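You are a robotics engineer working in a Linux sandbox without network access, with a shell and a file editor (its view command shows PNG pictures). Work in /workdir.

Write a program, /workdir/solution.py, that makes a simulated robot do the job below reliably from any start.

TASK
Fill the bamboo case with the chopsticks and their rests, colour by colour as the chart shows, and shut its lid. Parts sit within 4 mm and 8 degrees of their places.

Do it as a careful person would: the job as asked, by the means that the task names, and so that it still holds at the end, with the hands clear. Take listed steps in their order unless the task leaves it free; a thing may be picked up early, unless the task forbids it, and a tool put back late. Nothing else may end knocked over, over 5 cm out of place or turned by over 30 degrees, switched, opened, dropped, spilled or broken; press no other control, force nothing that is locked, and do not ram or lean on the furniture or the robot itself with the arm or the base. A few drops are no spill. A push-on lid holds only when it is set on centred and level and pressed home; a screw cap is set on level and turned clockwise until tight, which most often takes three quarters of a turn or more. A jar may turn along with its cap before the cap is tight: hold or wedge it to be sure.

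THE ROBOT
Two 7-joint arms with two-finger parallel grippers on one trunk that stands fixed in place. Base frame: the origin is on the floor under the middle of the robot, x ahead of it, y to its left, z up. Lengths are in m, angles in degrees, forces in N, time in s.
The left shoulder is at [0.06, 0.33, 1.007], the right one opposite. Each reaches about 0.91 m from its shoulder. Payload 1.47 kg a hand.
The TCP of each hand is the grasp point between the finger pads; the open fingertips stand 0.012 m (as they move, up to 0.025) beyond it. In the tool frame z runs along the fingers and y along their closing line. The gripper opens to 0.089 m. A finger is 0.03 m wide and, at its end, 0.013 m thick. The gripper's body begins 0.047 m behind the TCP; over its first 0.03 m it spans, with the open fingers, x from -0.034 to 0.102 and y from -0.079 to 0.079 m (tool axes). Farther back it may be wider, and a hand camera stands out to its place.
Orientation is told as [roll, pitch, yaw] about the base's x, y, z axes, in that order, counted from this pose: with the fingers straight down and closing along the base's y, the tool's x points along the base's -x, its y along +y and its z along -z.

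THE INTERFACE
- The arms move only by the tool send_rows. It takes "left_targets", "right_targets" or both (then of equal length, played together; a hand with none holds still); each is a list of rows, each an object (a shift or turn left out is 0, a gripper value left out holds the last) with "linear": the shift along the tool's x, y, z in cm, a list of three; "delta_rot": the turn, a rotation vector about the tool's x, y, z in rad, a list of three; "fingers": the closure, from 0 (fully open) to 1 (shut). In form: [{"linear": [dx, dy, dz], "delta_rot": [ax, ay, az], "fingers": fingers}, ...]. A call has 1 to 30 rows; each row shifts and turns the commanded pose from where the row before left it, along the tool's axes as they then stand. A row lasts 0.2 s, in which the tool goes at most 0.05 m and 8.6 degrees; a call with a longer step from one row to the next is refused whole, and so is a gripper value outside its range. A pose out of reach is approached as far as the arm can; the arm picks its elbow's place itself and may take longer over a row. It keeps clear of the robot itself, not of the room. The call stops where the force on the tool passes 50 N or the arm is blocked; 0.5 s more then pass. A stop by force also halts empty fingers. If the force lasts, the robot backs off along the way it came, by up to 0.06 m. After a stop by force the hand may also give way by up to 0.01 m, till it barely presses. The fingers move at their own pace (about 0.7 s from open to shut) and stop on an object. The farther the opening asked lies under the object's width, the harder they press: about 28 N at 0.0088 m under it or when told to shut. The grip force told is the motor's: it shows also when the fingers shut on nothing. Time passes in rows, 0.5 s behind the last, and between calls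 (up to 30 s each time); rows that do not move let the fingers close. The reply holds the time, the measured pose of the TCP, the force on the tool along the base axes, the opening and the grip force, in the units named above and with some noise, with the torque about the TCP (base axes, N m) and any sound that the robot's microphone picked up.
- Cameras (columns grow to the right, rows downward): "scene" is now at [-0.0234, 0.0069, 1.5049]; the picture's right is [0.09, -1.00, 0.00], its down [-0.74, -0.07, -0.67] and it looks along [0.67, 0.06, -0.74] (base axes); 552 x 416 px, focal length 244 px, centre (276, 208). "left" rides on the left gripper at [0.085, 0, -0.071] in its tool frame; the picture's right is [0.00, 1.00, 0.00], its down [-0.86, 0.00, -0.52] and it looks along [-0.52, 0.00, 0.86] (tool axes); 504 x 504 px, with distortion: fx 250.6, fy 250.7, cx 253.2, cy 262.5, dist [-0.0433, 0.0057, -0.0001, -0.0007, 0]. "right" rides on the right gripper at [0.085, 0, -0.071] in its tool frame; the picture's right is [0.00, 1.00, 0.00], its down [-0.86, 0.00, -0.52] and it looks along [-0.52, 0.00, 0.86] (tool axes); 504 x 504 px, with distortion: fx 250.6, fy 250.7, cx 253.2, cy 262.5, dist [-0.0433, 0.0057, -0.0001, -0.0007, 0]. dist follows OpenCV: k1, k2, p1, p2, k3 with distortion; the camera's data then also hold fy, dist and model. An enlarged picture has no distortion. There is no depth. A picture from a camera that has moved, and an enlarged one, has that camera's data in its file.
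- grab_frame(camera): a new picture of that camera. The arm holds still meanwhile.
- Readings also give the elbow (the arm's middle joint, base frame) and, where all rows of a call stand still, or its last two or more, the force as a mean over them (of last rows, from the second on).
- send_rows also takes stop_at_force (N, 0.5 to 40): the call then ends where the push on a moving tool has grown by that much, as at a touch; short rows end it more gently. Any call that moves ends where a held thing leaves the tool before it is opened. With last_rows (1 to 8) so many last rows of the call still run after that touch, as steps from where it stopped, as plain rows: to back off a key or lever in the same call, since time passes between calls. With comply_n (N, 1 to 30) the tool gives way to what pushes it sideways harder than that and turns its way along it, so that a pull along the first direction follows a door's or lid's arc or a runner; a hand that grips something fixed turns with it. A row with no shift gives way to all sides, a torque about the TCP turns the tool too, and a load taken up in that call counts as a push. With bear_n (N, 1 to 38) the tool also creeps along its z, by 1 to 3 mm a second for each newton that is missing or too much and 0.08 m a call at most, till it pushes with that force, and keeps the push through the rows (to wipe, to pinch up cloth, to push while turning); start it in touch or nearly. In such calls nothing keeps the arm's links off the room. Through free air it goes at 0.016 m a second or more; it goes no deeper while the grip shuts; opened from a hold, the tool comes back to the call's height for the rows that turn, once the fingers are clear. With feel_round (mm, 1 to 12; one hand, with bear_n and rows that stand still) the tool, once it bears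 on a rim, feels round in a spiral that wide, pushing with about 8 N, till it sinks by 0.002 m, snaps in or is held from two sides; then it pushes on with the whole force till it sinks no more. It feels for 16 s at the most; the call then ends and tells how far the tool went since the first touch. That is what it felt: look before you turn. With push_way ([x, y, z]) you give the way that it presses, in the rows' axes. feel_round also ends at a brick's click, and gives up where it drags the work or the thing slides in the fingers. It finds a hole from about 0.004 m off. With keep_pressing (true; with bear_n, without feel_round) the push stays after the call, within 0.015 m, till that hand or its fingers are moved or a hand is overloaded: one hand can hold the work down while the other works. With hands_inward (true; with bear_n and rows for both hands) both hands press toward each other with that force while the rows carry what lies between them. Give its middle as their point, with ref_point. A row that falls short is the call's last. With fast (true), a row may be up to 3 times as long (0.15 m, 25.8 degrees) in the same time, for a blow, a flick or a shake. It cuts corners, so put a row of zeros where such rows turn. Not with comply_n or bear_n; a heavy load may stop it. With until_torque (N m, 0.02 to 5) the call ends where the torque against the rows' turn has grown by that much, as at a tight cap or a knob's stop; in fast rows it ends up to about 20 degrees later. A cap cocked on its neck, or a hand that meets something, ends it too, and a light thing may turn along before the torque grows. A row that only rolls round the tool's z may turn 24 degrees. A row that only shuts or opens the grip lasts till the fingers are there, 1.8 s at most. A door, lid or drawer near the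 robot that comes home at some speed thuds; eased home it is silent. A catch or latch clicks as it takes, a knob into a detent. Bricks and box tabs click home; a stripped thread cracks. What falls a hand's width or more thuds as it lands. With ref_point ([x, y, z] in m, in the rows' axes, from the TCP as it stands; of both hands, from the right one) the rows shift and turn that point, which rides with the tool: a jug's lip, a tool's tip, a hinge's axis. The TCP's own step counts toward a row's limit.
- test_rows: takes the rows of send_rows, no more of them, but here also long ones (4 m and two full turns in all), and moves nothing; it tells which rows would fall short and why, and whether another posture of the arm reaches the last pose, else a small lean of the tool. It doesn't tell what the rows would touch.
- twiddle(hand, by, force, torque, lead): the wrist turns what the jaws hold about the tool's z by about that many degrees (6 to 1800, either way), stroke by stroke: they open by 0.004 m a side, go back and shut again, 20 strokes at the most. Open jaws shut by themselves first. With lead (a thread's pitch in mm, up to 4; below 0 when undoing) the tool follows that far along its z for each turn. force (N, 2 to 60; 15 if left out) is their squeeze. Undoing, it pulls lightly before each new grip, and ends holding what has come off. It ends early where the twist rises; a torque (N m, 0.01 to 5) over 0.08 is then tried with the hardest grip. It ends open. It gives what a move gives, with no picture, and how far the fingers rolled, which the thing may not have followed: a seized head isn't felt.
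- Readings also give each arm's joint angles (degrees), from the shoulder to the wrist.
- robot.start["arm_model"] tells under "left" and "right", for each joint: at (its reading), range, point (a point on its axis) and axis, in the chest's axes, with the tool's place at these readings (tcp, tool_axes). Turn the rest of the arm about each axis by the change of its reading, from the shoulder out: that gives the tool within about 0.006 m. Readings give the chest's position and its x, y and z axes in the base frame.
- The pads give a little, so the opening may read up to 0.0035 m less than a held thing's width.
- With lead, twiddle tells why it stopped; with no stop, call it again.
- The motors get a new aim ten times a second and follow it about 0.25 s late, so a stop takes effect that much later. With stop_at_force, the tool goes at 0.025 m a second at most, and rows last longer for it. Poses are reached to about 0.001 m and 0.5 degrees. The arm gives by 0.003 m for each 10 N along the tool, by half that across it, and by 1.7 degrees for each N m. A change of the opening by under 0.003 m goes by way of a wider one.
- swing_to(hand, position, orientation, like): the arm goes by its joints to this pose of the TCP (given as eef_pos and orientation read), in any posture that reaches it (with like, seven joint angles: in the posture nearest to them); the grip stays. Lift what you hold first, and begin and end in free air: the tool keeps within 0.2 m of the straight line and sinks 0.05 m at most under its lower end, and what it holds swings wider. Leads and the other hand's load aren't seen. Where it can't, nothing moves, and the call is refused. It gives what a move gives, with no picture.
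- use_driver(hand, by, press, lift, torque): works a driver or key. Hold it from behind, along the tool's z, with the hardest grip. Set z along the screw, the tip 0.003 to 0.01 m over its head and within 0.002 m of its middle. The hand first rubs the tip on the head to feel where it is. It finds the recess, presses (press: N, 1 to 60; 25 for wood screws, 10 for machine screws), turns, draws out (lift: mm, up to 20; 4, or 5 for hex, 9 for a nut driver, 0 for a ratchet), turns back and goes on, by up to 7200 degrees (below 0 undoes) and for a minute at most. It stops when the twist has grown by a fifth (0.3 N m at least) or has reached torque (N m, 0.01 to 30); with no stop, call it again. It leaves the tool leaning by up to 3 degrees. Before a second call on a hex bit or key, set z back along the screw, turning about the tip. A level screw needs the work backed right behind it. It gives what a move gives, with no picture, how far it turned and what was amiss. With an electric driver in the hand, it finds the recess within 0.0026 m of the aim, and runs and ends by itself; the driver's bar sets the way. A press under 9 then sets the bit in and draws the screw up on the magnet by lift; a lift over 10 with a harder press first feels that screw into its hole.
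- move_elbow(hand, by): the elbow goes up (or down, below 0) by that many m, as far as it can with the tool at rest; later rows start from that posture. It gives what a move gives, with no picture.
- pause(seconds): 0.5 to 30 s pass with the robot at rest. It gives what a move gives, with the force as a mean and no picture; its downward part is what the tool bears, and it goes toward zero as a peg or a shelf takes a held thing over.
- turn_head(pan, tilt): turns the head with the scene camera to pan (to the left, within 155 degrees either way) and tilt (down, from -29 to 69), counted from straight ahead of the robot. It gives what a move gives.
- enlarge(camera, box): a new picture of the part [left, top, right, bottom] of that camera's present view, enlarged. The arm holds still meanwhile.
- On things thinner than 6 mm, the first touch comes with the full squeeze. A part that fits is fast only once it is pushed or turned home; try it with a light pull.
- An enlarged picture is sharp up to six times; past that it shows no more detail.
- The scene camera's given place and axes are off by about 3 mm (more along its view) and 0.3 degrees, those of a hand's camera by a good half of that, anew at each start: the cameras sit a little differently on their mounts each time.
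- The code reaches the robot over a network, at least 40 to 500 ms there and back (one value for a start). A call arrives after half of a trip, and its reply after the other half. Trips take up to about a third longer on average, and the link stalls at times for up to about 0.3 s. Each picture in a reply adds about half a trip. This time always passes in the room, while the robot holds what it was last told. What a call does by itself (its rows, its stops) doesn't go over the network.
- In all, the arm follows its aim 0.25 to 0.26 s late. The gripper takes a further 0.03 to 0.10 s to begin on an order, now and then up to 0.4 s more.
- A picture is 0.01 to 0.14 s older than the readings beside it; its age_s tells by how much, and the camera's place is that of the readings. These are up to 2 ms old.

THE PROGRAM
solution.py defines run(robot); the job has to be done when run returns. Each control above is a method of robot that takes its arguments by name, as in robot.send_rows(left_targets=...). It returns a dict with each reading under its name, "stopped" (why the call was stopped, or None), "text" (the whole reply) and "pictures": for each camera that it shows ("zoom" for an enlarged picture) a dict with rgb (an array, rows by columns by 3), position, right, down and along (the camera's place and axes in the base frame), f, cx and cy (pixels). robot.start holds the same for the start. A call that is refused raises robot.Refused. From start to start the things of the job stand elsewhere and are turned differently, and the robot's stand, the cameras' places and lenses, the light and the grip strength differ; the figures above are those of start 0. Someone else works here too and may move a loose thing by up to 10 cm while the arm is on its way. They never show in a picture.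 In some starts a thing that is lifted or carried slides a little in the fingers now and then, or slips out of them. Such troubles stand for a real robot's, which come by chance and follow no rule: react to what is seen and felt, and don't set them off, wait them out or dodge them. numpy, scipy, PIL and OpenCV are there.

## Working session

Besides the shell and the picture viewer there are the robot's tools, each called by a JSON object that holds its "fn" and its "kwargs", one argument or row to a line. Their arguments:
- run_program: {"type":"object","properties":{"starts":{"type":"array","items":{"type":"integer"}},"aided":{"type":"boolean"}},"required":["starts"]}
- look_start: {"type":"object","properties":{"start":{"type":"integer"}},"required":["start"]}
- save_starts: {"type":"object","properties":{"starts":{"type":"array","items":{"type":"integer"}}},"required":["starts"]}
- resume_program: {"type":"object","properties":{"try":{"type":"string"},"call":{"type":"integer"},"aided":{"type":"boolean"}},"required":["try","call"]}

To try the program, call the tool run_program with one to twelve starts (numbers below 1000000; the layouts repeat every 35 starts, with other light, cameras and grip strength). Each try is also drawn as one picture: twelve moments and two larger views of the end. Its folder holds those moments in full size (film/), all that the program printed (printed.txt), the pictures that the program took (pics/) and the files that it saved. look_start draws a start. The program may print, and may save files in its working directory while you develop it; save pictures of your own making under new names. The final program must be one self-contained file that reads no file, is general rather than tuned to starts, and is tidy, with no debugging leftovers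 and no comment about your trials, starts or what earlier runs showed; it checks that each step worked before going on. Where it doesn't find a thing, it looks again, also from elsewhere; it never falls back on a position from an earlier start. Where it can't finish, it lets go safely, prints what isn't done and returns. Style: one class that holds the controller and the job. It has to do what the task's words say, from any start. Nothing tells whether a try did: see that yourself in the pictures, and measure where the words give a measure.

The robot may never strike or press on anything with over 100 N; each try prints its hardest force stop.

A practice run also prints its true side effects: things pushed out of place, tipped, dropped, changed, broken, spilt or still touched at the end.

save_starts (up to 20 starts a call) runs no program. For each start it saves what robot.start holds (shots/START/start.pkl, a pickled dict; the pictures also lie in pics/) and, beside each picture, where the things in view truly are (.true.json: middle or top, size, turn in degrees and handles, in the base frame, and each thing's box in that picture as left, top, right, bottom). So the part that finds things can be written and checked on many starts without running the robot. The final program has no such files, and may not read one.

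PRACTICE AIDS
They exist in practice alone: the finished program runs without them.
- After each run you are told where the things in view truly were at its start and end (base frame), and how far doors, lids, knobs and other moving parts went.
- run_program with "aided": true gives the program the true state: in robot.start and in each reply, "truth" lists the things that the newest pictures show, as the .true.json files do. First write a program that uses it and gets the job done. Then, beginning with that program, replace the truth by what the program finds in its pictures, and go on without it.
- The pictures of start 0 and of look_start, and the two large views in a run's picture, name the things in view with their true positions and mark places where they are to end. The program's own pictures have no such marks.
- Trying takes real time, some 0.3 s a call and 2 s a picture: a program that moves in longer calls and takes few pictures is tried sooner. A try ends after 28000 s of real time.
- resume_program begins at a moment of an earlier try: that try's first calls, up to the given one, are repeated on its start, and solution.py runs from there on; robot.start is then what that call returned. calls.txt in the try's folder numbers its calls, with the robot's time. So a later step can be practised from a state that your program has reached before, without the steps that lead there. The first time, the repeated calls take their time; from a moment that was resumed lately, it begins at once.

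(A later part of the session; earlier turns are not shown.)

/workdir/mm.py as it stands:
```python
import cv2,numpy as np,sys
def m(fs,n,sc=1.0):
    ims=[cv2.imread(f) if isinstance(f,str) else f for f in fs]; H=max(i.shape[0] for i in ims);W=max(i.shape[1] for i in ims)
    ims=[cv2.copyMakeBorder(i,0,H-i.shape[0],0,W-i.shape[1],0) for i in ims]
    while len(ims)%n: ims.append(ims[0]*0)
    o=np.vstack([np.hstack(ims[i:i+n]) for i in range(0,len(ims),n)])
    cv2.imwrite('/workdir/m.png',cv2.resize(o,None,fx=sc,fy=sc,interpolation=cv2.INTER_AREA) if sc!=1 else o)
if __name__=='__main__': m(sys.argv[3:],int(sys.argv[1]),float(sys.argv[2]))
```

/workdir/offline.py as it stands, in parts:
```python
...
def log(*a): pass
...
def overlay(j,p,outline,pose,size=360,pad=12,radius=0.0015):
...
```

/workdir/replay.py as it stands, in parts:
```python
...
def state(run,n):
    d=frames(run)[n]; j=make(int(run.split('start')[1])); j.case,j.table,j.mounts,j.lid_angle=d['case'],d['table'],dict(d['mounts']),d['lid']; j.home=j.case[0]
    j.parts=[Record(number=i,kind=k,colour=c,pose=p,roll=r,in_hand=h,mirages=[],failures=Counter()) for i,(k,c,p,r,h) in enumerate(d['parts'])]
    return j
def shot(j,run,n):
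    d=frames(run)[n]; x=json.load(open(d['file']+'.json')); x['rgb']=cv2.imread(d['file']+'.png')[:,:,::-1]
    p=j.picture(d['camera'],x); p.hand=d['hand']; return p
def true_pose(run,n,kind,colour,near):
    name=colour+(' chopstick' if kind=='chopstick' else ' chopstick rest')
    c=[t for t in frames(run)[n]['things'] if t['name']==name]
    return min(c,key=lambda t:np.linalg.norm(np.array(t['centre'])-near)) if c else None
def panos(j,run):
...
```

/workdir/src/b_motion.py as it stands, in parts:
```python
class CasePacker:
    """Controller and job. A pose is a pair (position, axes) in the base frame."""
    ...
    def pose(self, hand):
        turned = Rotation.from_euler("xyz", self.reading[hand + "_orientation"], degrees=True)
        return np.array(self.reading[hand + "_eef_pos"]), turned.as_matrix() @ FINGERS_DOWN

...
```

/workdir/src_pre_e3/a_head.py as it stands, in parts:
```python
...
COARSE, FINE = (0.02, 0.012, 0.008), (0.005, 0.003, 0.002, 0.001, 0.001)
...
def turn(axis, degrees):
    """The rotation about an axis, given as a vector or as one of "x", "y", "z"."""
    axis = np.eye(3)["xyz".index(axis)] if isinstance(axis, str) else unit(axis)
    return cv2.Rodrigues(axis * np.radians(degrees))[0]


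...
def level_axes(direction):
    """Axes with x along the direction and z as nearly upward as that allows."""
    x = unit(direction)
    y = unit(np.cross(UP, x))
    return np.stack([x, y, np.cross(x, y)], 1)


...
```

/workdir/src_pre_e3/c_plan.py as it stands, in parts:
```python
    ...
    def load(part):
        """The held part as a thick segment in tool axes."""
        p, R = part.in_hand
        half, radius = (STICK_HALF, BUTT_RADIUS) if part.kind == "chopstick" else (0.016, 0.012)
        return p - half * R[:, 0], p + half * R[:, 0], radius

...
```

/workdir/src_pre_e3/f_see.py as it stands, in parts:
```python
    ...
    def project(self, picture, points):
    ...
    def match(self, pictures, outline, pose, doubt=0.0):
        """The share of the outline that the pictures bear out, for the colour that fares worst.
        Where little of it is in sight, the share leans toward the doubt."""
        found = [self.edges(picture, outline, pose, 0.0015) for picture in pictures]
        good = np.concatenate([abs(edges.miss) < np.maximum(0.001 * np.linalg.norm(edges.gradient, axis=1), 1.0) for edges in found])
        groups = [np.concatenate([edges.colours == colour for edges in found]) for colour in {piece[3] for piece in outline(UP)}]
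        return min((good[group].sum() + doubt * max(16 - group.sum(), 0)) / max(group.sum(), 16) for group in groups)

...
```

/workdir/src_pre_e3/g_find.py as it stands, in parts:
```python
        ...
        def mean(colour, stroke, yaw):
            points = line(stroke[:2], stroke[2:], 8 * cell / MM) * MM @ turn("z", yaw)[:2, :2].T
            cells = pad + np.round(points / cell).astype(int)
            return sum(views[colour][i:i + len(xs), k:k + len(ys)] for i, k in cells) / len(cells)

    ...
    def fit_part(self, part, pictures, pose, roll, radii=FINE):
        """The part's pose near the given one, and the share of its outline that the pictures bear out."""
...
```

```bash
cd /workdir && grep -v '^      ' runs/022_start1102/log.txt | awk '/^blue rest/{f=1} f' | head -70 | cut -c1-220; echo; grep -v '^      ' runs/022_start1102/log.txt | grep -i 'known' | cut -c1-200
```

```text
blue rest -0.038 left cost 0.0 (0, 0.0) pitch 0 rolls 0 0 direct clock 824.0 1520 droop -0.000
    examine blue rest 0.83 0.88 90 [ 0.7 -0.4 -0.5] [-0.  -0.   0.3] TRUE-est [-0.2  1.5  0.1] yaw 0.0 tilt 0 z [0.74, 0.757]
blue rest -0.038 left cost 0.1 (180, 0.0) pitch 0 rolls 0 0 STOPOVER clock 835.2 1538 droop -0.001
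    swung [-8.4, 9.1, -9.2, 88.0, 1.2, 83.2, -17.8] -0.000 None
    examine blue rest 0.93 0.91 90 [-0.8 -0.8 -0.3] [ 0.  -0.   0.2] TRUE-est [0.6 2.3 0.4] yaw -0.2 tilt 0 z [0.74, 0.757]
    creep [-0.2 -0.4 -1. ] [-1.1, -0.4, -0.2] False
    gripped 0.0156 of 0.0160 [0.9, 0.6, 0.0]
    lifted 0.0156 [-0.4, -0.1, -1.0]
    creep [-0.2 -0.8 -0.3] [-0.6, 0.0, -1.7] False
    examine blue rest 0.82 0.79 90 [ 0.9 -1.3 -0.4] [ 0.  -0.   0.8] TRUE-est [0.5 0.9 0.1] yaw -1.0 tilt 0 z [0.74, 0.757]
blue rest -0.038 right cost 9.0 ends pitch 0 rolls 0 0 STOPOVER clock 872.6 1581 droop 0.003
    swung [-4.4, 9.2, -13.5, 87.9, 1.8, 83.2, -17.9] 0.001 None
    examine blue rest 0.81 0.82 90 [ 0.7  0.  -0.2] [ 0.   0.  -0.7] TRUE-est [-0.3  0.9  0.3] yaw -0.3 tilt 0 z [0.74, 0.757]
    creep [0.4 1.2 0.4] [0.0, -0.4, 0.4] False
    gripped 0.0441 of 0.0440 [-0.2, -0.1, -0.2]
    lifted 0.0441 [0.1, 0.6, 0.1]
    creep [-0.1 -0.7 -0.3] [-1.0, -0.5, 0.3] False
    examine blue rest 0.97 0.94 90 [ 0.5 -0.3 -0.5] [-0.   0.  -0.1] TRUE-est [0.1 2.8 0.8] yaw 0.0 tilt 90 z [0.74, 0.756]
blue rest -0.038 right cost 9.0 ends pitch 0 rolls 0 0 STOPOVER clock 913.9 1624 droop -0.001
    swung [-38.7, -24.1, -1.5, 127.2, -0.6, 77.0, -40.1] 0.003 None
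    swung [-9.7, 9.0, -7.7, 88.1, 1.1, 83.1, -17.4] -0.003 None
    examine blue rest 0.90 0.94 90 [ 0.2  1.3 -0.8] [-0.  -0.   0.5] TRUE-est [-0.1  1.5  1.6] yaw -0.5 tilt 90 z [0.74, 0.756]
    creep [ 0.8 -0.  -0.5] [0.4, 0.3, 0.0] False
    gripped 0.0441 of 0.0440 [0.5, 0.1, 3.3]
    lifted 0.0441 [0.8, 0.1, 0.4]
    creep [-0.6  0.5  0.1] [-0.5, 0.0, 0.4] False
    examine blue rest 0.97 1.00 90 [-0.4  0.   0.9] [-0.   0.   0.6] TRUE-est [0.  2.3 1.7] yaw -0.5 tilt 180 z [0.74, 0.757]
blue rest -0.038 right cost 9.0 ends pitch 0 rolls 0 0 STOPOVER clock 956.9 1670 droop 0.001
    swung [-36.7, -24.6, -3.0, 127.6, -1.3, 76.7, -39.1] 0.001 None
    swung [-11.2, 8.6, -6.2, 88.4, 0.8, 83.0, -17.2] -0.002 None
    examine blue rest 0.84 0.88 90 [0.1 2.6 0.2] [ 0.  -0.   0.8] TRUE-est [-0.  -0.3  1.5] yaw -1.3 tilt 180 z [0.74, 0.757]
    creep [ 1.  -0.3 -0.4] [-0.6, 0.1, -1.6] False
    gripped 0.0440 of 0.0440 [-0.6, -0.8, 1.0]
    lifted 0.044 [0.0, 0.3, 0.5]
    creep [-0.1  0.6 -0.4] [0.5, 0.0, -0.4] False
    examine blue rest 1.00 1.00 90 [ 0.1  1.7 -0.4] [-0.   0.   2.1] TRUE-est [-0.   0.1  0.9] yaw -0.4 tilt 90 z [0.74, 0.756]
blue rest -0.038 right cost 9.0 ends pitch 0 rolls 0 0 STOPOVER clock 1001.6 1782 droop -0.000
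    swung [-37.6, -24.1, -2.3, 127.2, -0.8, 77.0, -39.7] 0.001 None
    swung [-9.8, 8.7, -7.8, 88.4, 1.1, 82.9, -17.6] -0.001 None
    examine blue rest 1.00 1.00 90 [ 0.1  1.4 -0.1] [ 0.  -0.  -0.5] TRUE-est [-0.1 -1.3  1. ] yaw 0.0 tilt 90 z [0.74, 0.756]
    creep [-0.6  1.3  0.5] [-0.3, -0.2, 0.3] False
    gripped 0.0440 of 0.0440 [0.3, 1.1, 1.1]
    lifted 0.044 [0.4, 0.2, 0.5]
    creep [-0.5  0.3 -0.4] [0.5, 0.3, -0.8] False
    examine blue rest 0.88 0.88 90 [0.1 3.2 0.7] [-0.   0.  -1.3] TRUE-est [-0.4 -0.5  0.3] yaw -0.2 tilt 0 z [0.74, 0.757]
blue rest -0.038 right cost 9.0 ends pitch 0 rolls 0 0 STOPOVER clock 1045.7 1838 droop -0.002
    swung [-36.8, -24.5, -2.9, 127.5, -1.2, 76.8, -39.3] 0.000 None
    swung [-11.5, 8.8, -6.0, 88.3, 1.2, 83.0, -17.7] 0.001 None
    examine blue rest 0.81 0.79 90 [ 0.1 -1.6 -0.2] [0.  0.  0.6] TRUE-est [-0.5  1.   0.5] yaw -0.7 tilt 0 z [0.74, 0.757]
    creep [ 0.3 -0.9 -0.9] [0.1, -0.7, -0.1] False
    gripped 0.0440 of 0.0440 [0.2, 0.1, 0.8]
    lifted 0.044 [-1.0, 0.2, 0.3]
    creep [ 0.1 -0.4  0.9] [0.0, -0.1, 0.5] False
    examine blue rest 0.97 0.94 90 [-0.4  1.  -0.5] [-0.   0.   0.1] TRUE-est [0.1 2.9 1. ] yaw -0.3 tilt 90 z [0.74, 0.756]
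blue rest -0.038 right cost 9.0 ends pitch 0 rolls 0 0 STOPOVER clock 1089.7 1879 droop 0.001
    swung [-37.8, -24.1, -2.1, 127.2, -0.9, 77.0, -39.6] -0.000 None
    swung [-9.6, 9.1, -7.7, 88.0, 1.1, 83.0, -17.5] -0.001 None
    examine blue rest 0.85 0.88 90 [ 0.6  1.6 -0.7] [ 0.  0. -1.] TRUE-est [-0.5  1.3  1.7] yaw 0.7 tilt 90 z [0.74, 0.756]
    creep [ 0.5 -0.5  0.3] [-0.5, -0.3, 0.3] False
    gripped 0.0437 of 0.0440 [0.0, 0.1, 2.2]
    lifted 0.0437 [-0.4, 0.0, -0.2]
    creep [1.9 0.1 0.3] [-0.4, 1.2, 0.6] True
    examine blue rest 0.96 0.97 90 [-0.6 -0.6  0.9] [-0. -0.  0.] 
blue rest -0.038 right cost 9.0 ends pitch 0 rolls 0 0 STOPOVER clock 1132.7 1920 droop 0.002
    swung [-37.4, -24.3, -2.3, 127.4, -1.2, 76.9, -39.2] 0.002 None
    swung [-10.2, 8.9, -7.4, 88.2, 1.3, 83.0, -17.5] -0.001 None
    examine blue rest 0.84 0.88 90 [ 0.7  3.1 -0.5] [0.  0.  0.6] 
    creep [0.4 1.2 0.2] [-0.2, -0.5, -0.4] False
    gripped 0.0443 of 0.0440 [-1.9, -0.2, 3.1]
    lifted 0.0443 [0.0, 0.0, 0.5]

  known red chopstick [0.65  0.483 0.757] 0 TRUE-est [ 0.3 -0.2  0.7] yaw 0.0 tilt 0 z [0.754, 0.761]
  known yellow chopstick [0.649 0.427 0.757] 0 TRUE-est [ 0.7 -0.2  0.7] yaw -0.1 tilt 0 z [0.754, 0.761]
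  known green chopstick [0.65  0.511 0.757] 0 TRUE-est [ 0.2 -0.3  0.6] yaw 0.1 tilt 0 z [0.754, 0.761]
  known blue chopstick [0.65  0.399 0.757] 0 TRUE-est [ 0.3 -0.1  0.7] yaw 0.1 tilt 0 z [0.754, 0.761]
  known red chopstick [ 0.65  -0.084  0.758] 0 TRUE-est [-0.1  0.8  0.4] yaw -0.3 tilt 0 z [0.754, 0.761]
  known yellow chopstick [ 0.65  -0.139  0.757] 0 TRUE-est [-0.1  2.   0.5] yaw -1.0 tilt 0 z [0.754, 0.761]
  known green chopstick [ 0.653 -0.112  0.768] 0 TRUE-est [  2.5   0.8 -10.3] yaw -0.0 tilt 0 z [0.754, 0.761]
  known red rest [ 0.482 -0.013  0.748] 0 TRUE-est [ 0.5 -0.2  0.2] yaw 0.0 tilt 0 z [0.74, 0.757]
  known yellow rest [0.498 0.543 0.749] 0 TRUE-est [ 0.6  0.3 -0.6] yaw -0.0 tilt 0 z [0.74, 0.757]
  known green rest [ 0.447 -0.143  0.748] 0 TRUE-est [-1.1  0.8  0.2] yaw 0.1 tilt 0 z [0.74, 0.757]
  known blue rest [0.473 0.456 0.748] 0 TRUE-est [ 0.4  1.1 -0.4] yaw 0.4 tilt 0 z [0.74, 0.757]
  known black chopstick [0.65  0.455 0.757] 0 TRUE-est [ 0.1 -0.2  0.9] yaw 0.1 tilt 0 z [0.754, 0.761]
  known black chopstick [0.851 0.37  0.757] 0 TRUE-est [ -62.9 -209.1    0.5] yaw -83.8 tilt 0 z [0.754, 0.761]
  known black rest [0.426 0.034 0.748] 0 TRUE-est [0.1 0.8 0.2] yaw -0.7 tilt 0 z [0.74, 0.757]
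  known blue chopstick [ 0.65  -0.056  0.758] 0 TRUE-est [-0.3  0.9 -0.1] yaw -0.1 tilt 0 z [0.754, 0.761]
```

```bash
cd /workdir && cat replay.py; cat offline.py | head -60; grep -n '#\|examine blue rest' runs/022_start1102/log.txt | grep -B3 'examine blue rest' | head -60
```

```text
from offline import *
import mm,re
_C={}
def frames(run):
    if run not in _C:
        D=[];f=open(f'/workdir/runs/{run}/dump.pkl','rb')
        while True:
            try: D.append(pickle.load(f))
            except EOFError: break
        fs=[x[:-4] for x in sorted(glob.glob(f'/workdir/runs/{run}/pics/*_[lr]*.png')) if '/000_' not in x]
        k=0
        for d in D:
            while k<len(fs) and np.linalg.norm(np.array(json.load(open(fs[k]+'.json'))['position'])-d['eye'])>3e-4: k+=1
            d['file']=fs[k] if k<len(fs) else None; k+=1
        _C[run]=D
    return _C[run]
def state(run,n):
    d=frames(run)[n]; j=make(int(run.split('start')[1])); j.case,j.table,j.mounts,j.lid_angle=d['case'],d['table'],dict(d['mounts']),d['lid']; j.home=j.case[0]
    j.parts=[Record(number=i,kind=k,colour=c,pose=p,roll=r,in_hand=h,mirages=[],failures=Counter()) for i,(k,c,p,r,h) in enumerate(d['parts'])]
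    return j
def shot(j,run,n):
    d=frames(run)[n]; x=json.load(open(d['file']+'.json')); x['rgb']=cv2.imread(d['file']+'.png')[:,:,::-1]
    p=j.picture(d['camera'],x); p.hand=d['hand']; return p
def true_pose(run,n,kind,colour,near):
    name=colour+(' chopstick' if kind=='chopstick' else ' chopstick rest')
    c=[t for t in frames(run)[n]['things'] if t['name']==name]
    return min(c,key=lambda t:np.linalg.norm(np.array(t['centre'])-near)) if c else None
def panos(j,run):
    fs=[x[:-4] for x in sorted(glob.glob(f'/workdir/runs/{run}/pics/*.png')) if '/000_' not in x]; out=[]
    def rd(f): x=json.load(open(f+'.json')); x['rgb']=cv2.imread(f+'.png')[:,:,::-1]; return x
    for i,f in enumerate(fs):
        if f.endswith('scene') and i+1<len(fs) and fs[i+1].endswith('zoom'):
            D={'scene':rd(f)}; k=i+1
            while k<len(fs) and fs[k].endswith('zoom'): D['tile%d'%k]=rd(fs[k]); k+=1
            yield pano(j,D)
import sys,pickle,json,time,types,glob,numpy as np
np.set_printoptions(suppress=True,linewidth=200,precision=2)
def log(*a): pass
def sound(r): return []
exec(''.join(open(f).read() for f in sorted(glob.glob('/workdir/src/*.py'))))
class Rob: pass
def truth(s):
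    T={}
    for c in ['scene','left','right']:
        for t in json.load(open(f'/workdir/shots/{s%35}/pics/000_{c}.true.json'))['things']: T[(t['name'],tuple(t['centre']))]=t
    return [t for t in T.values() if 'yaw' in t and 'lid' not in t['name']]
def make(s):
    r=Rob(); r.start=pickle.load(open(f'/workdir/shots/{s%35}/start.pkl','rb')); j=CasePacker(r); j.table=0.74; j.parts=[]
    for t in truth(s):
        c=np.array(t['centre']); R=turn('z',t['yaw'])
        if 'case' in t['name']: j.case=(np.array([c[0],c[1],0.74]),R)
        elif t['name'].split()[0] in COLOURS:
            kind='rest' if t['name'].endswith('rest') else 'chopstick'; c[2]=0.7485 if kind=='rest' else 0.758
            j.parts.append(Record(number=len(j.parts),kind=kind,colour=t['name'].split()[0],pose=(c,R),roll=0,mirages=[],failures=Counter()))
            if kind=='chopstick':
                for e in (-1,1): j.fixtures.append(j.balls(c+line((e*RACK_RAIL,-0.014,0.003),(e*RACK_RAIL,0.014,0.003),0.004)@R.T,0.003))
    j.slots=[Record(kind=k,colour=c,v=(2-r)*ROW_PITCH+sd*(1 if r<4 else -1)*PAIR_HALF,part=None) for r,c in enumerate(COLOURS) for k,sd in (('chopstick',1),('chopstick',-1),('rest',0))]
    j.home=j.case[0]; return j
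def yaw(R): return np.degrees(np.arctan2(R[1,0],R[0,0]))
def pic(j,name,d):
    p=j.picture(name.split('_')[0] if name[0] in 'lr' else 'scene',d); p.hand=d.get('hand'); return p
def pano(j,D):
    w=D['scene']; canvas=cv2.resize(np.float32(w['rgb']),None,fx=3,fy=3,interpolation=cv2.INTER_CUBIC); base=canvas.copy()
    for k in D:
        if not k.startswith('tile'): continue
        z=D[k]; sc=3*w['f']/z['f']; sh=[3*w[c]-sc*(z[c]-0.5)-0.5 for c in('cx','cy')]
        l,t=int(sh[0])+2,int(sh[1])+2; r,b=l+548,t+412
        sharp=cv2.warpAffine(np.float32(z['rgb']),np.column_stack([sc*np.eye(2),sh]),(r,b),flags=cv2.INTER_CUBIC,borderMode=cv2.BORDER_REPLICATE)[t:,l:]
        reg=canvas[t:b,l:r]; reg[:]=sharp*np.median((reg+1)/(sharp.clip(0)+1))
    return j.picture('scene',{**w,'rgb':canvas.clip(0,255),**{k:3*w[k] for k in('f','cx','cy')}})
def overlay(j,p,outline,pose,size=360,pad=12,radius=0.0015):
    E=j.edges(p,outline,pose,radius); P,g,m=E.points,E.gradient,E.miss
    if not len(P): return np.zeros((size,size,3),np.uint8)
    u=j.project(p,P); c=(u.min(0)+u.max(0))/2; sc=size/((u.max(0)-u.min(0)).max()+2*pad)
    im=cv2.warpAffine(p.rgb.astype(np.uint8)[:,:,::-1],np.column_stack([sc*np.eye(2),size/2-sc*(c-0.5)-0.5]),(size,size),flags=cv2.INTER_CUBIC)
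    for q,e,gg in zip((u-c)*sc+size/2-0.5,m,g):
        ok=abs(e)<max(0.0008*np.linalg.norm(gg),1.0)
        cv2.circle(im,tuple(np.round(q*16).astype(int)),18,(255,255,0) if ok else (255,0,255),-1,cv2.LINE_AA,4)
    return im
CasePacker.err=lambda *a:''
351:      #78
356:      #79
357:      #80
358:    examine blue rest 0.83 0.88 90 [ 0.7 -0.4 -0.5] [-0.  -0.   0.3] TRUE-est [-0.2  1.5  0.1] yaw 0.0 tilt 0 z [0.74, 0.757]
361:      #81
362:      #82
363:    examine blue rest 0.93 0.91 90 [-0.8 -0.8 -0.3] [ 0.  -0.   0.2] TRUE-est [0.6 2.3 0.4] yaw -0.2 tilt 0 z [0.74, 0.757]
368:      #83
369:      #84
370:    examine blue rest 0.82 0.79 90 [ 0.9 -1.3 -0.4] [ 0.  -0.   0.8] TRUE-est [0.5 0.9 0.1] yaw -1.0 tilt 0 z [0.74, 0.757]
373:      #85
374:      #86
375:    examine blue rest 0.81 0.82 90 [ 0.7  0.  -0.2] [ 0.   0.  -0.7] TRUE-est [-0.3  0.9  0.3] yaw -0.3 tilt 0 z [0.74, 0.757]
380:      #87
381:      #88
382:    examine blue rest 0.97 0.94 90 [ 0.5 -0.3 -0.5] [-0.   0.  -0.1] TRUE-est [0.1 2.8 0.8] yaw 0.0 tilt 90 z [0.74, 0.756]
386:      #89
387:      #90
388:    examine blue rest 0.90 0.94 90 [ 0.2  1.3 -0.8] [-0.  -0.   0.5] TRUE-est [-0.1  1.5  1.6] yaw -0.5 tilt 90 z [0.74, 0.756]
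393:      #91
394:      #92
395:    examine blue rest 0.97 1.00 90 [-0.4  0.   0.9] [-0.   0.   0.6] TRUE-est [0.  2.3 1.7] yaw -0.5 tilt 180 z [0.74, 0.757]
399:      #93
400:      #94
401:    examine blue rest 0.84 0.88 90 [0.1 2.6 0.2] [ 0.  -0.   0.8] TRUE-est [-0.  -0.3  1.5] yaw -1.3 tilt 180 z [0.74, 0.757]
406:      #95
407:      #96
408:    examine blue rest 1.00 1.00 90 [ 0.1  1.7 -0.4] [-0.   0.   2.1] TRUE-est [-0.   0.1  0.9] yaw -0.4 tilt 90 z [0.74, 0.756]
412:      #97
413:      #98
414:    examine blue rest 1.00 1.00 90 [ 0.1  1.4 -0.1] [ 0.  -0.  -0.5] TRUE-est [-0.1 -1.3  1. ] yaw 0.0 tilt 90 z [0.74, 0.756]
419:      #99
420:      #100
421:    examine blue rest 0.88 0.88 90 [0.1 3.2 0.7] [-0.   0.  -1.3] TRUE-est [-0.4 -0.5  0.3] yaw -0.2 tilt 0 z [0.74, 0.757]
425:      #101
426:      #102
427:    examine blue rest 0.81 0.79 90 [ 0.1 -1.6 -0.2] [0.  0.  0.6] TRUE-est [-0.5  1.   0.5] yaw -0.7 tilt 0 z [0.74, 0.757]
432:      #103
433:      #104
434:    examine blue rest 0.97 0.94 90 [-0.4  1.  -0.5] [-0.   0.   0.1] TRUE-est [0.1 2.9 1. ] yaw -0.3 tilt 90 z [0.74, 0.756]
438:      #105
439:      #106
440:    examine blue rest 0.85 0.88 90 [ 0.6  1.6 -0.7] [ 0.  0. -1.] TRUE-est [-0.5  1.3  1.7] yaw 0.7 tilt 90 z [0.74, 0.756]
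445:      #107
446:      #108
447:    examine blue rest 0.96 0.97 90 [-0.6 -0.6  0.9] [-0. -0.  0.] 
451:      #109
452:      #110
453:    examine blue rest 0.84 0.88 90 [ 0.7  3.1 -0.5] [0.  0.  0.6] 
458:      #111
459:      #112
460:    examine blue rest 1.00 1.00 90 [-1.1 -0.2  0. ] [-0.  -0.  -1.3] TRUE-est [-0.2  0.7  1.3] yaw -0.1 tilt 90 z [0.74, 0.756]
464:      #113
465:      #114
466:    examine blue rest 1.00 1.00 90 [ 0.4  2.3 -0.7] [0.  0.  0.1] TRUE-est [-0.6 -1.6  2. ] yaw -0.2 tilt 90 z [0.74, 0.756]
471:      #115
472:      #116
473:    examine blue rest 0.94 1.00 90 [-0.3  2.8  1.1] [-0.  -0.   0.2] TRUE-est [ 0.7 -0.   0.9] yaw 0.8 tilt 0 z [0.74, 0.757]
477:      #117
478:      #118
```

```bash
cd /workdir && cat > t14.py <<'EOF'
from replay import *
run='022_start1102'
rows=[]
for a in (79,81,87,91,95,99):
    row=[]
    for n in (a,a+1):
        j=state(run,a+2); part=[q for q in j.parts if q.kind=='rest' and q.colour=='blue'][0]
        p=shot(j,run,n); t=true_pose(run,n,'rest','blue',part.pose[0]); c=np.array(t['centre'])
        u=j.project(p,c); sc=5
        im=cv2.warpAffine(p.rgb.astype(np.uint8)[:,:,::-1],np.column_stack([sc*np.eye(2),250-sc*u]),(500,500),flags=cv2.INTER_CUBIC)
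        cv2.putText(im,'%d tilt %s'%(n,t['tilt']),(5,20),0,0.7,(255,255,255),2); row.append(im)
        print(n,t)
    rows.append(np.vstack(row))
cv2.imwrite('m.png',cv2.resize(np.vstack([np.hstack(rows[:3]),np.hstack(rows[3:])]),None,fx=0.8,fy=0.8))
EOF
python t14.py | cut -c1-400
```

```text
79 {'name': 'blue chopstick rest', 'centre': [0.474, 0.455, 0.748], 'size': [0.044, 0.016, 0.017], 'yaw': -102.0, 'tilt': 0, 'foot_top_z': [0.74, 0.757]}
80 {'name': 'blue chopstick rest', 'centre': [0.474, 0.455, 0.748], 'size': [0.044, 0.016, 0.017], 'yaw': -102.0, 'tilt': 0, 'foot_top_z': [0.74, 0.757]}
81 {'name': 'blue chopstick rest', 'centre': [0.474, 0.455, 0.748], 'size': [0.044, 0.016, 0.017], 'yaw': -102.0, 'tilt': 0, 'foot_top_z': [0.74, 0.757]}
82 {'name': 'blue chopstick rest', 'centre': [0.474, 0.455, 0.748], 'size': [0.044, 0.016, 0.017], 'yaw': -102.0, 'tilt': 0, 'foot_top_z': [0.74, 0.757]}
87 {'name': 'blue chopstick rest', 'centre': [0.483, -0.013, 0.748], 'size': [0.044, 0.016, 0.017], 'yaw': 1.0, 'tilt': 90, 'foot_top_z': [0.74, 0.756]}
88 {'name': 'blue chopstick rest', 'centre': [0.483, -0.013, 0.748], 'size': [0.044, 0.016, 0.017], 'yaw': 1.0, 'tilt': 90, 'foot_top_z': [0.74, 0.756]}
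91 {'name': 'blue chopstick rest', 'centre': [0.482, -0.013, 0.749], 'size': [0.044, 0.016, 0.017], 'yaw': 1.0, 'tilt': 180, 'foot_top_z': [0.74, 0.757]}
92 {'name': 'blue chopstick rest', 'centre': [0.482, -0.013, 0.749], 'size': [0.044, 0.016, 0.017], 'yaw': 1.0, 'tilt': 180, 'foot_top_z': [0.74, 0.757]}
95 {'name': 'blue chopstick rest', 'centre': [0.482, -0.013, 0.748], 'size': [0.044, 0.016, 0.017], 'yaw': 3.0, 'tilt': 90, 'foot_top_z': [0.74, 0.756]}
96 {'name': 'blue chopstick rest', 'centre': [0.482, -0.013, 0.748], 'size': [0.044, 0.016, 0.017], 'yaw': 3.0, 'tilt': 90, 'foot_top_z': [0.74, 0.756]}
99 {'name': 'blue chopstick rest', 'centre': [0.481, -0.01, 0.748], 'size': [0.044, 0.016, 0.017], 'yaw': 2.0, 'tilt': 0, 'foot_top_z': [0.74, 0.757]}
100 {'name': 'blue chopstick rest', 'centre': [0.481, -0.01, 0.748], 'size': [0.044, 0.016, 0.017], 'yaw': 2.0, 'tilt': 0, 'foot_top_z': [0.74, 0.757]}
```

View /workdir/m.png

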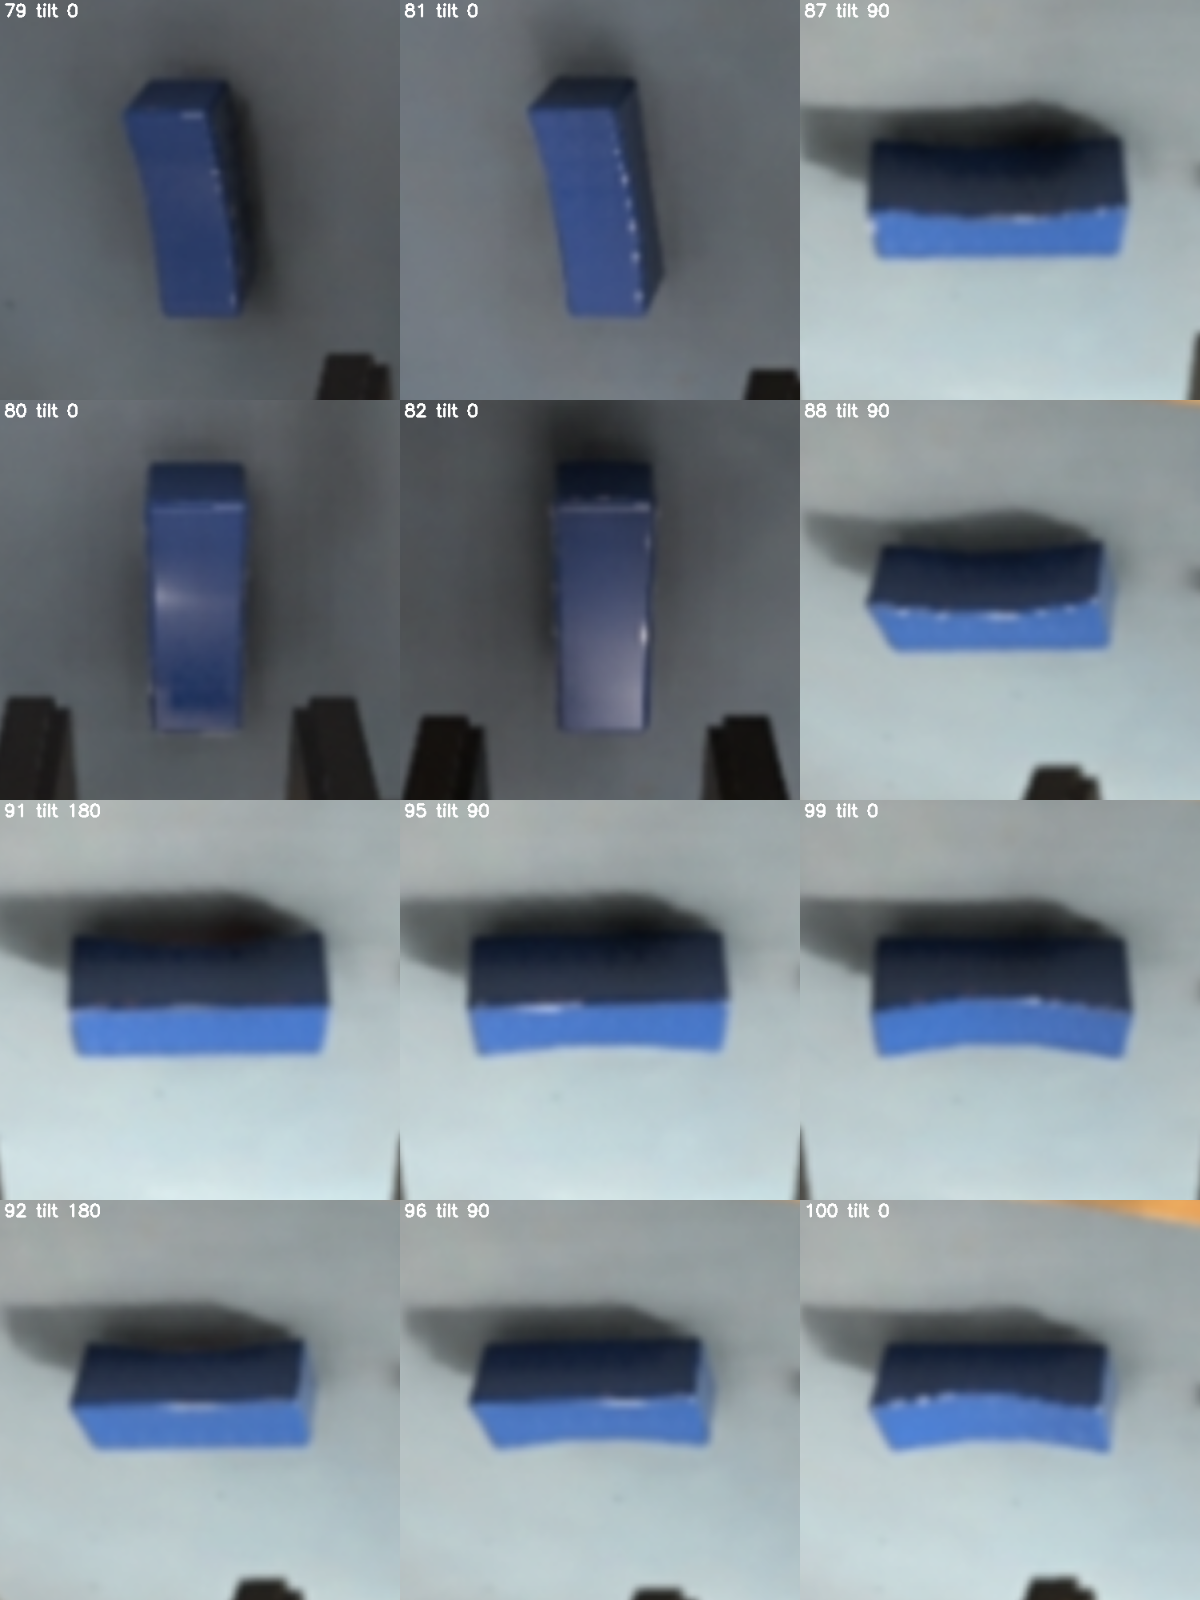

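```bash
cd /workdir && grep -n '#\|known black\|CLOSER' runs/022_start1103/log.txt | sed -n 1,40p | tr '\n' ' '; cat > t15.py <<'EOF'
from replay import *
run='022_start1103'
j=state(run,13); P=[list(panos(j,run))[-1]]+[shot(j,run,n) for n in (8,9,10,11)]
part=[q for q in j.parts if q.kind=='chopstick' and q.colour=='black'][0]
pose=(np.array([0.65,-0.177,0.757]),turn('z',180))
ims=[]
for p in P[:3]:
    o=partial(j.part_outline,part,0); print(p.camera,j.match([p],o,j.fit_part(part,P[:3],pose,0).pose))
    ims.append(overlay(j,p,o,j.fit_part(part,P[:3],pose,0).pose,600))
big=cv2.resize(P[0].rgb.astype(np.uint8)[:,:,::-1],(1656,1248))
for x in np.linspace(-.11,.11,5):
    u=j.project(P[0],np.array([0.828,0.179+x,0.758])); cv2.circle(big,tuple(u.astype(int)),6,(0,0,255),1)
cv2.imwrite('m.png',np.vstack([cv2.resize(big[250:850,100:1500],(1800,771)),np.hstack(ims)]))
EOF
python t15.py
```

```text
8:      #0 9:      #1 10:      #2 11:      #3 13:      #4 14:      #5 15:      #6 16:      #7 18:      #8 19:      #9 21:      #10 22:      #11 71:  CLOSER 72:      #12 73:      #13 96:  CLOSER 97:      #14 98:      #15 121:  CLOSER 122:      #16 123:      #17 174:  CLOSER 175:  known black chopstick [0.828 0.179 0.758] 0 TRUE-est [-124.6 -178.8    0.2] yaw -89.5 tilt 0 z [0.754, 0.761] 195:  CLOSER 196:      #18 197:      #19 200:  known black chopstick [0.65  0.305 0.757] 0 TRUE-est [-0.  -0.5  0.6] yaw -0.0 tilt 0 z [0.754, 0.761] 202:  known black rest [ 0.434 -0.206  0.748] 0 TRUE-est [-1.3  0.7 -0.2] yaw -0.1 tilt 0 z [0.74, 0.757] 204:      #20 205:      #21 210:      #22 214:      #23 215:      #24 221:      #25 222:      #26 227:      #27 231:      #28 232:      #29 238:      #30 239:      #31 scene 0.8181818181818182
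right 0.6060606060606061
right 0.21212121212121213
```

View /workdir/m.png

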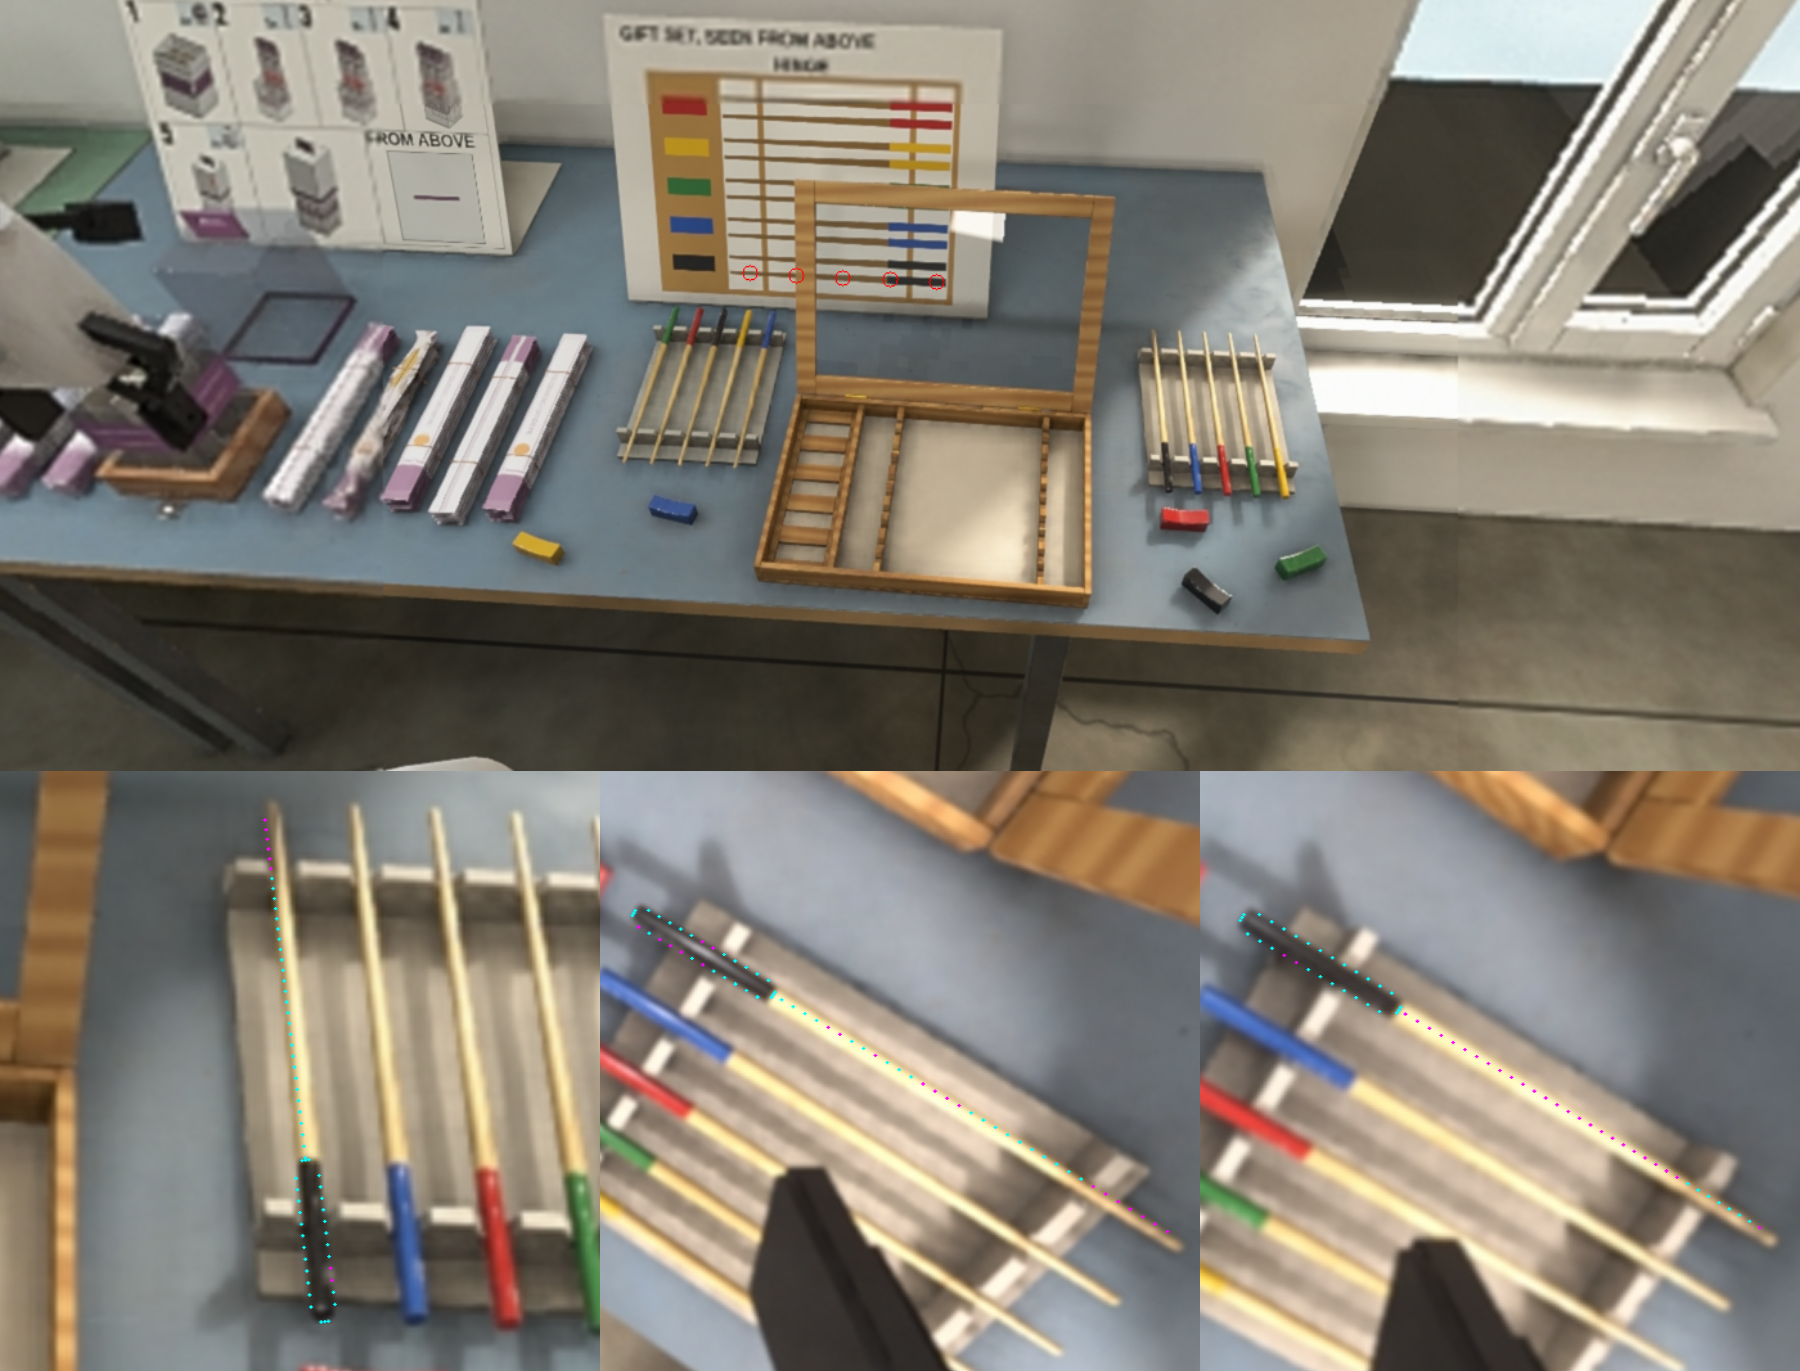

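```bash
cd /workdir && for r in runs/02[12]_*; do echo -n "$r "; grep '^chart' $r/log.txt | awk '{printf "%.3f %.3f ", $(NF-1), $NF}'; grep -m1 'known red chopstick' $r/log.txt | cut -c22-45; done; python - <<'EOF'
import json
for s in (0,18,17):
    for t in json.load(open(f'/workdir/shots/{s}/pics/000_scene.true.json'))['things']:
        if 'chopstick' not in t['name'] or 'rack' in t['name']: print(s,{k:v for k,v in t.items() if k!='box'})
EOF
du -sh runs; df -h . | tail -1
```

```text
runs/021_start1050 1.031 0.492  [ 0.749 -0.184  0.756] 
runs/021_start1051 0.959 0.473  [0.701 0.383 0.758] 0 T
runs/021_start1052 0.998 0.355  [0.7   0.334 0.758] 0 T
runs/021_start1053 0.982 0.571  [ 0.701 -0.134  0.754] 
runs/021_start1055 0.955 0.639  [ 0.7   -0.036  0.757] 
runs/021_start1056 0.965 0.405  [ 0.749 -0.235  0.758] 
runs/021_start1058 0.994 0.538  [0.75  0.433 0.758] 0 T
runs/021_start1061 0.863 0.347  [ 0.651 -0.235  0.758] 
runs/021_start1063 0.932 0.409  [0.65  0.332 0.757] 0 T
runs/021_start1069 0.818 0.591  [ 0.599 -0.034  0.758] 
runs/021_start1076 0.929 0.530  [0.699 0.384 0.758] 0 T
runs/021_start1084 0.955 0.593  [ 0.699 -0.086  0.759] 
runs/022_start1089 0.977 0.579  [ 0.7   -0.135  0.757] 
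runs/022_start1092 0.924 0.478  [0.7   0.383 0.757] 0 T
runs/022_start1094 0.876 0.591  [ 0.649 -0.036  0.757] 
runs/022_start1095 0.959 0.502  [0.699 0.383 0.758] 0 T
runs/022_start1097 0.937 0.441  [0.701 0.434 0.757] 0 T
runs/022_start1099 0.895 0.642  [0.6   0.533 0.757] 0 T
runs/022_start1100 0.894 0.551  [0.65  0.484 0.757] 0 T
runs/022_start1101 0.827 0.408  [ 0.6   -0.184  0.756] 
runs/022_start1102 0.891 0.542  [0.65  0.483 0.757] 0 T
runs/022_start1103 0.855 0.348  [ 0.651 -0.234  0.756] 
runs/022_start1105 0.840 0.477  [0.599 0.383 0.757] 0 T
runs/022_start1106 0.985 0.538  [0.701 0.384 0.756] 0 T
0 {'name': 'bamboo case', 'centre': [0.703, 0.061, 0.753], 'size': [0.306, 0.214, 0.027], 'yaw': -87.0, 'tilt': 0, 'foot_top_z': [0.74, 0.767]}
18 {'name': 'bamboo case', 'centre': [0.522, 0.051, 0.753], 'size': [0.306, 0.214, 0.027], 'yaw': -92.0, 'tilt': 0, 'foot_top_z': [0.74, 0.767]}
17 {'name': 'bamboo case', 'centre': [0.588, 0.199, 0.753], 'size': [0.306, 0.214, 0.027], 'yaw': -99.0, 'tilt': 0, 'foot_top_z': [0.74, 0.767]}
1.9G	runs
/dev/vda        252G  3.3G   78G   5% /
```

```bash
cd /workdir && cat > ev.py <<'EOF'
# examine events of recorded runs
from replay import *
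def events(run):
    L=open(f'/workdir/runs/{run}/log.txt').read().split('\n'); ns=[]
    for i,l in enumerate(L):
        if l.startswith('      #'): ns.append(int(l[7:]))
        elif l.startswith('    examine'):
            w=l.split(); k=[]
            for m in L[i-1::-1]:
                if m.startswith('      #'): k.append(int(m[7:]))
                elif not m.startswith(('    case','    swung','    elbow')): break
            yield w[1],w[2],k[:2],l
def setup(run,colour,kind,ns):
    j=state(run,ns[0]); P=[shot(j,run,n) for n in ns]
    part=min((q for q in j.parts if (q.kind,q.colour)==(kind,colour) and q.pose),key=lambda q:np.linalg.norm(q.pose[0]-P[0].hand[0][0]))
    return j,P,part,true_pose(run,ns[0],kind,colour,part.pose[0])
RUNS=[os.path.basename(r) for r in sorted(glob.glob('/workdir/runs/02[1-9]_*'))] if (os:=__import__('os')) else 0
EOF
cat > t16.py <<'EOF'
from ev import *
# sticks: old and glare-proof wood likeness
old=CasePacker.picture
def new(self,camera,data):
    p=old(self,camera,data); r,g,b=np.moveaxis(np.log(p.rgb+6),2,0)
    p.like['wood']=r-b+((p.rgb[...,0]-235)/15).clip(0,1)*(g-b).clip(0)
    return p
out=[]
for run in RUNS:
    res=[]
    for colour,kind,ns,l in events(run):
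        if kind!='chopstick': continue
        row=[]
        for f in (old,new):
            CasePacker.picture=f
            j,P,part,t=setup(run,colour,kind,ns)
            if t is None: break
            r=j.fit_part(part,P,part.pose,0,(0.007,)+FINE)
            e=1000*(np.array(t['centre'])-r.pose[0])@level_axes(r.pose[1][:,0])
            row+=[r.share,j.match(P[:1],j.case_outline,j.case,1.0),*e]
        else: res.append(row)
    res=np.array(res); out.append(res)
    print(run,len(res),'min share',res[:,0].min().round(2),res[:,5].min().round(2),'mean',res[:,[0,5,1,6]].mean(0),'maxerr',abs(res[:,2:5]).max(0),abs(res[:,7:]).max(0),flush=True)
EOF
timeout 560 python t16.py
```

```text
021_start1050 20 min share 0.72 0.82 mean [0.93 0.95 0.91 0.91] maxerr [1.39 0.96 5.92] [1.95 0.96 4.47]
021_start1051 22 min share 0.81 0.78 mean [0.94 0.94 0.88 0.88] maxerr [2.79 1.15 0.98] [2.52 1.15 0.97]
021_start1052 20 min share 0.84 0.79 mean [0.93 0.93 0.84 0.84] maxerr [1.61 0.92 2.93] [1.93 1.06 5.33]Traceback (most recent call last):
  File "/workdir/t16.py", line 16, in <module>
    j,P,part,t=setup(run,colour,kind,ns)
               ~~~~~^^^^^^^^^^^^^^^^^^^^
  File "/workdir/ev.py", line 14, in setup
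    j=state(run,ns[0]); P=[shot(j,run,n) for n in ns]
                           ~~~~^^^^^^^^^
  File "/workdir/replay.py", line 22, in shot
    d=frames(run)[n]; x=json.load(open(d['file']+'.json')); x['rgb']=cv2.imread(d['file']+'.png')[:,:,::-1]
                                       ~~~~~~~~~^~~~~~~~
TypeError: unsupported operand type(s) for +: 'NoneType' and 'str'
```

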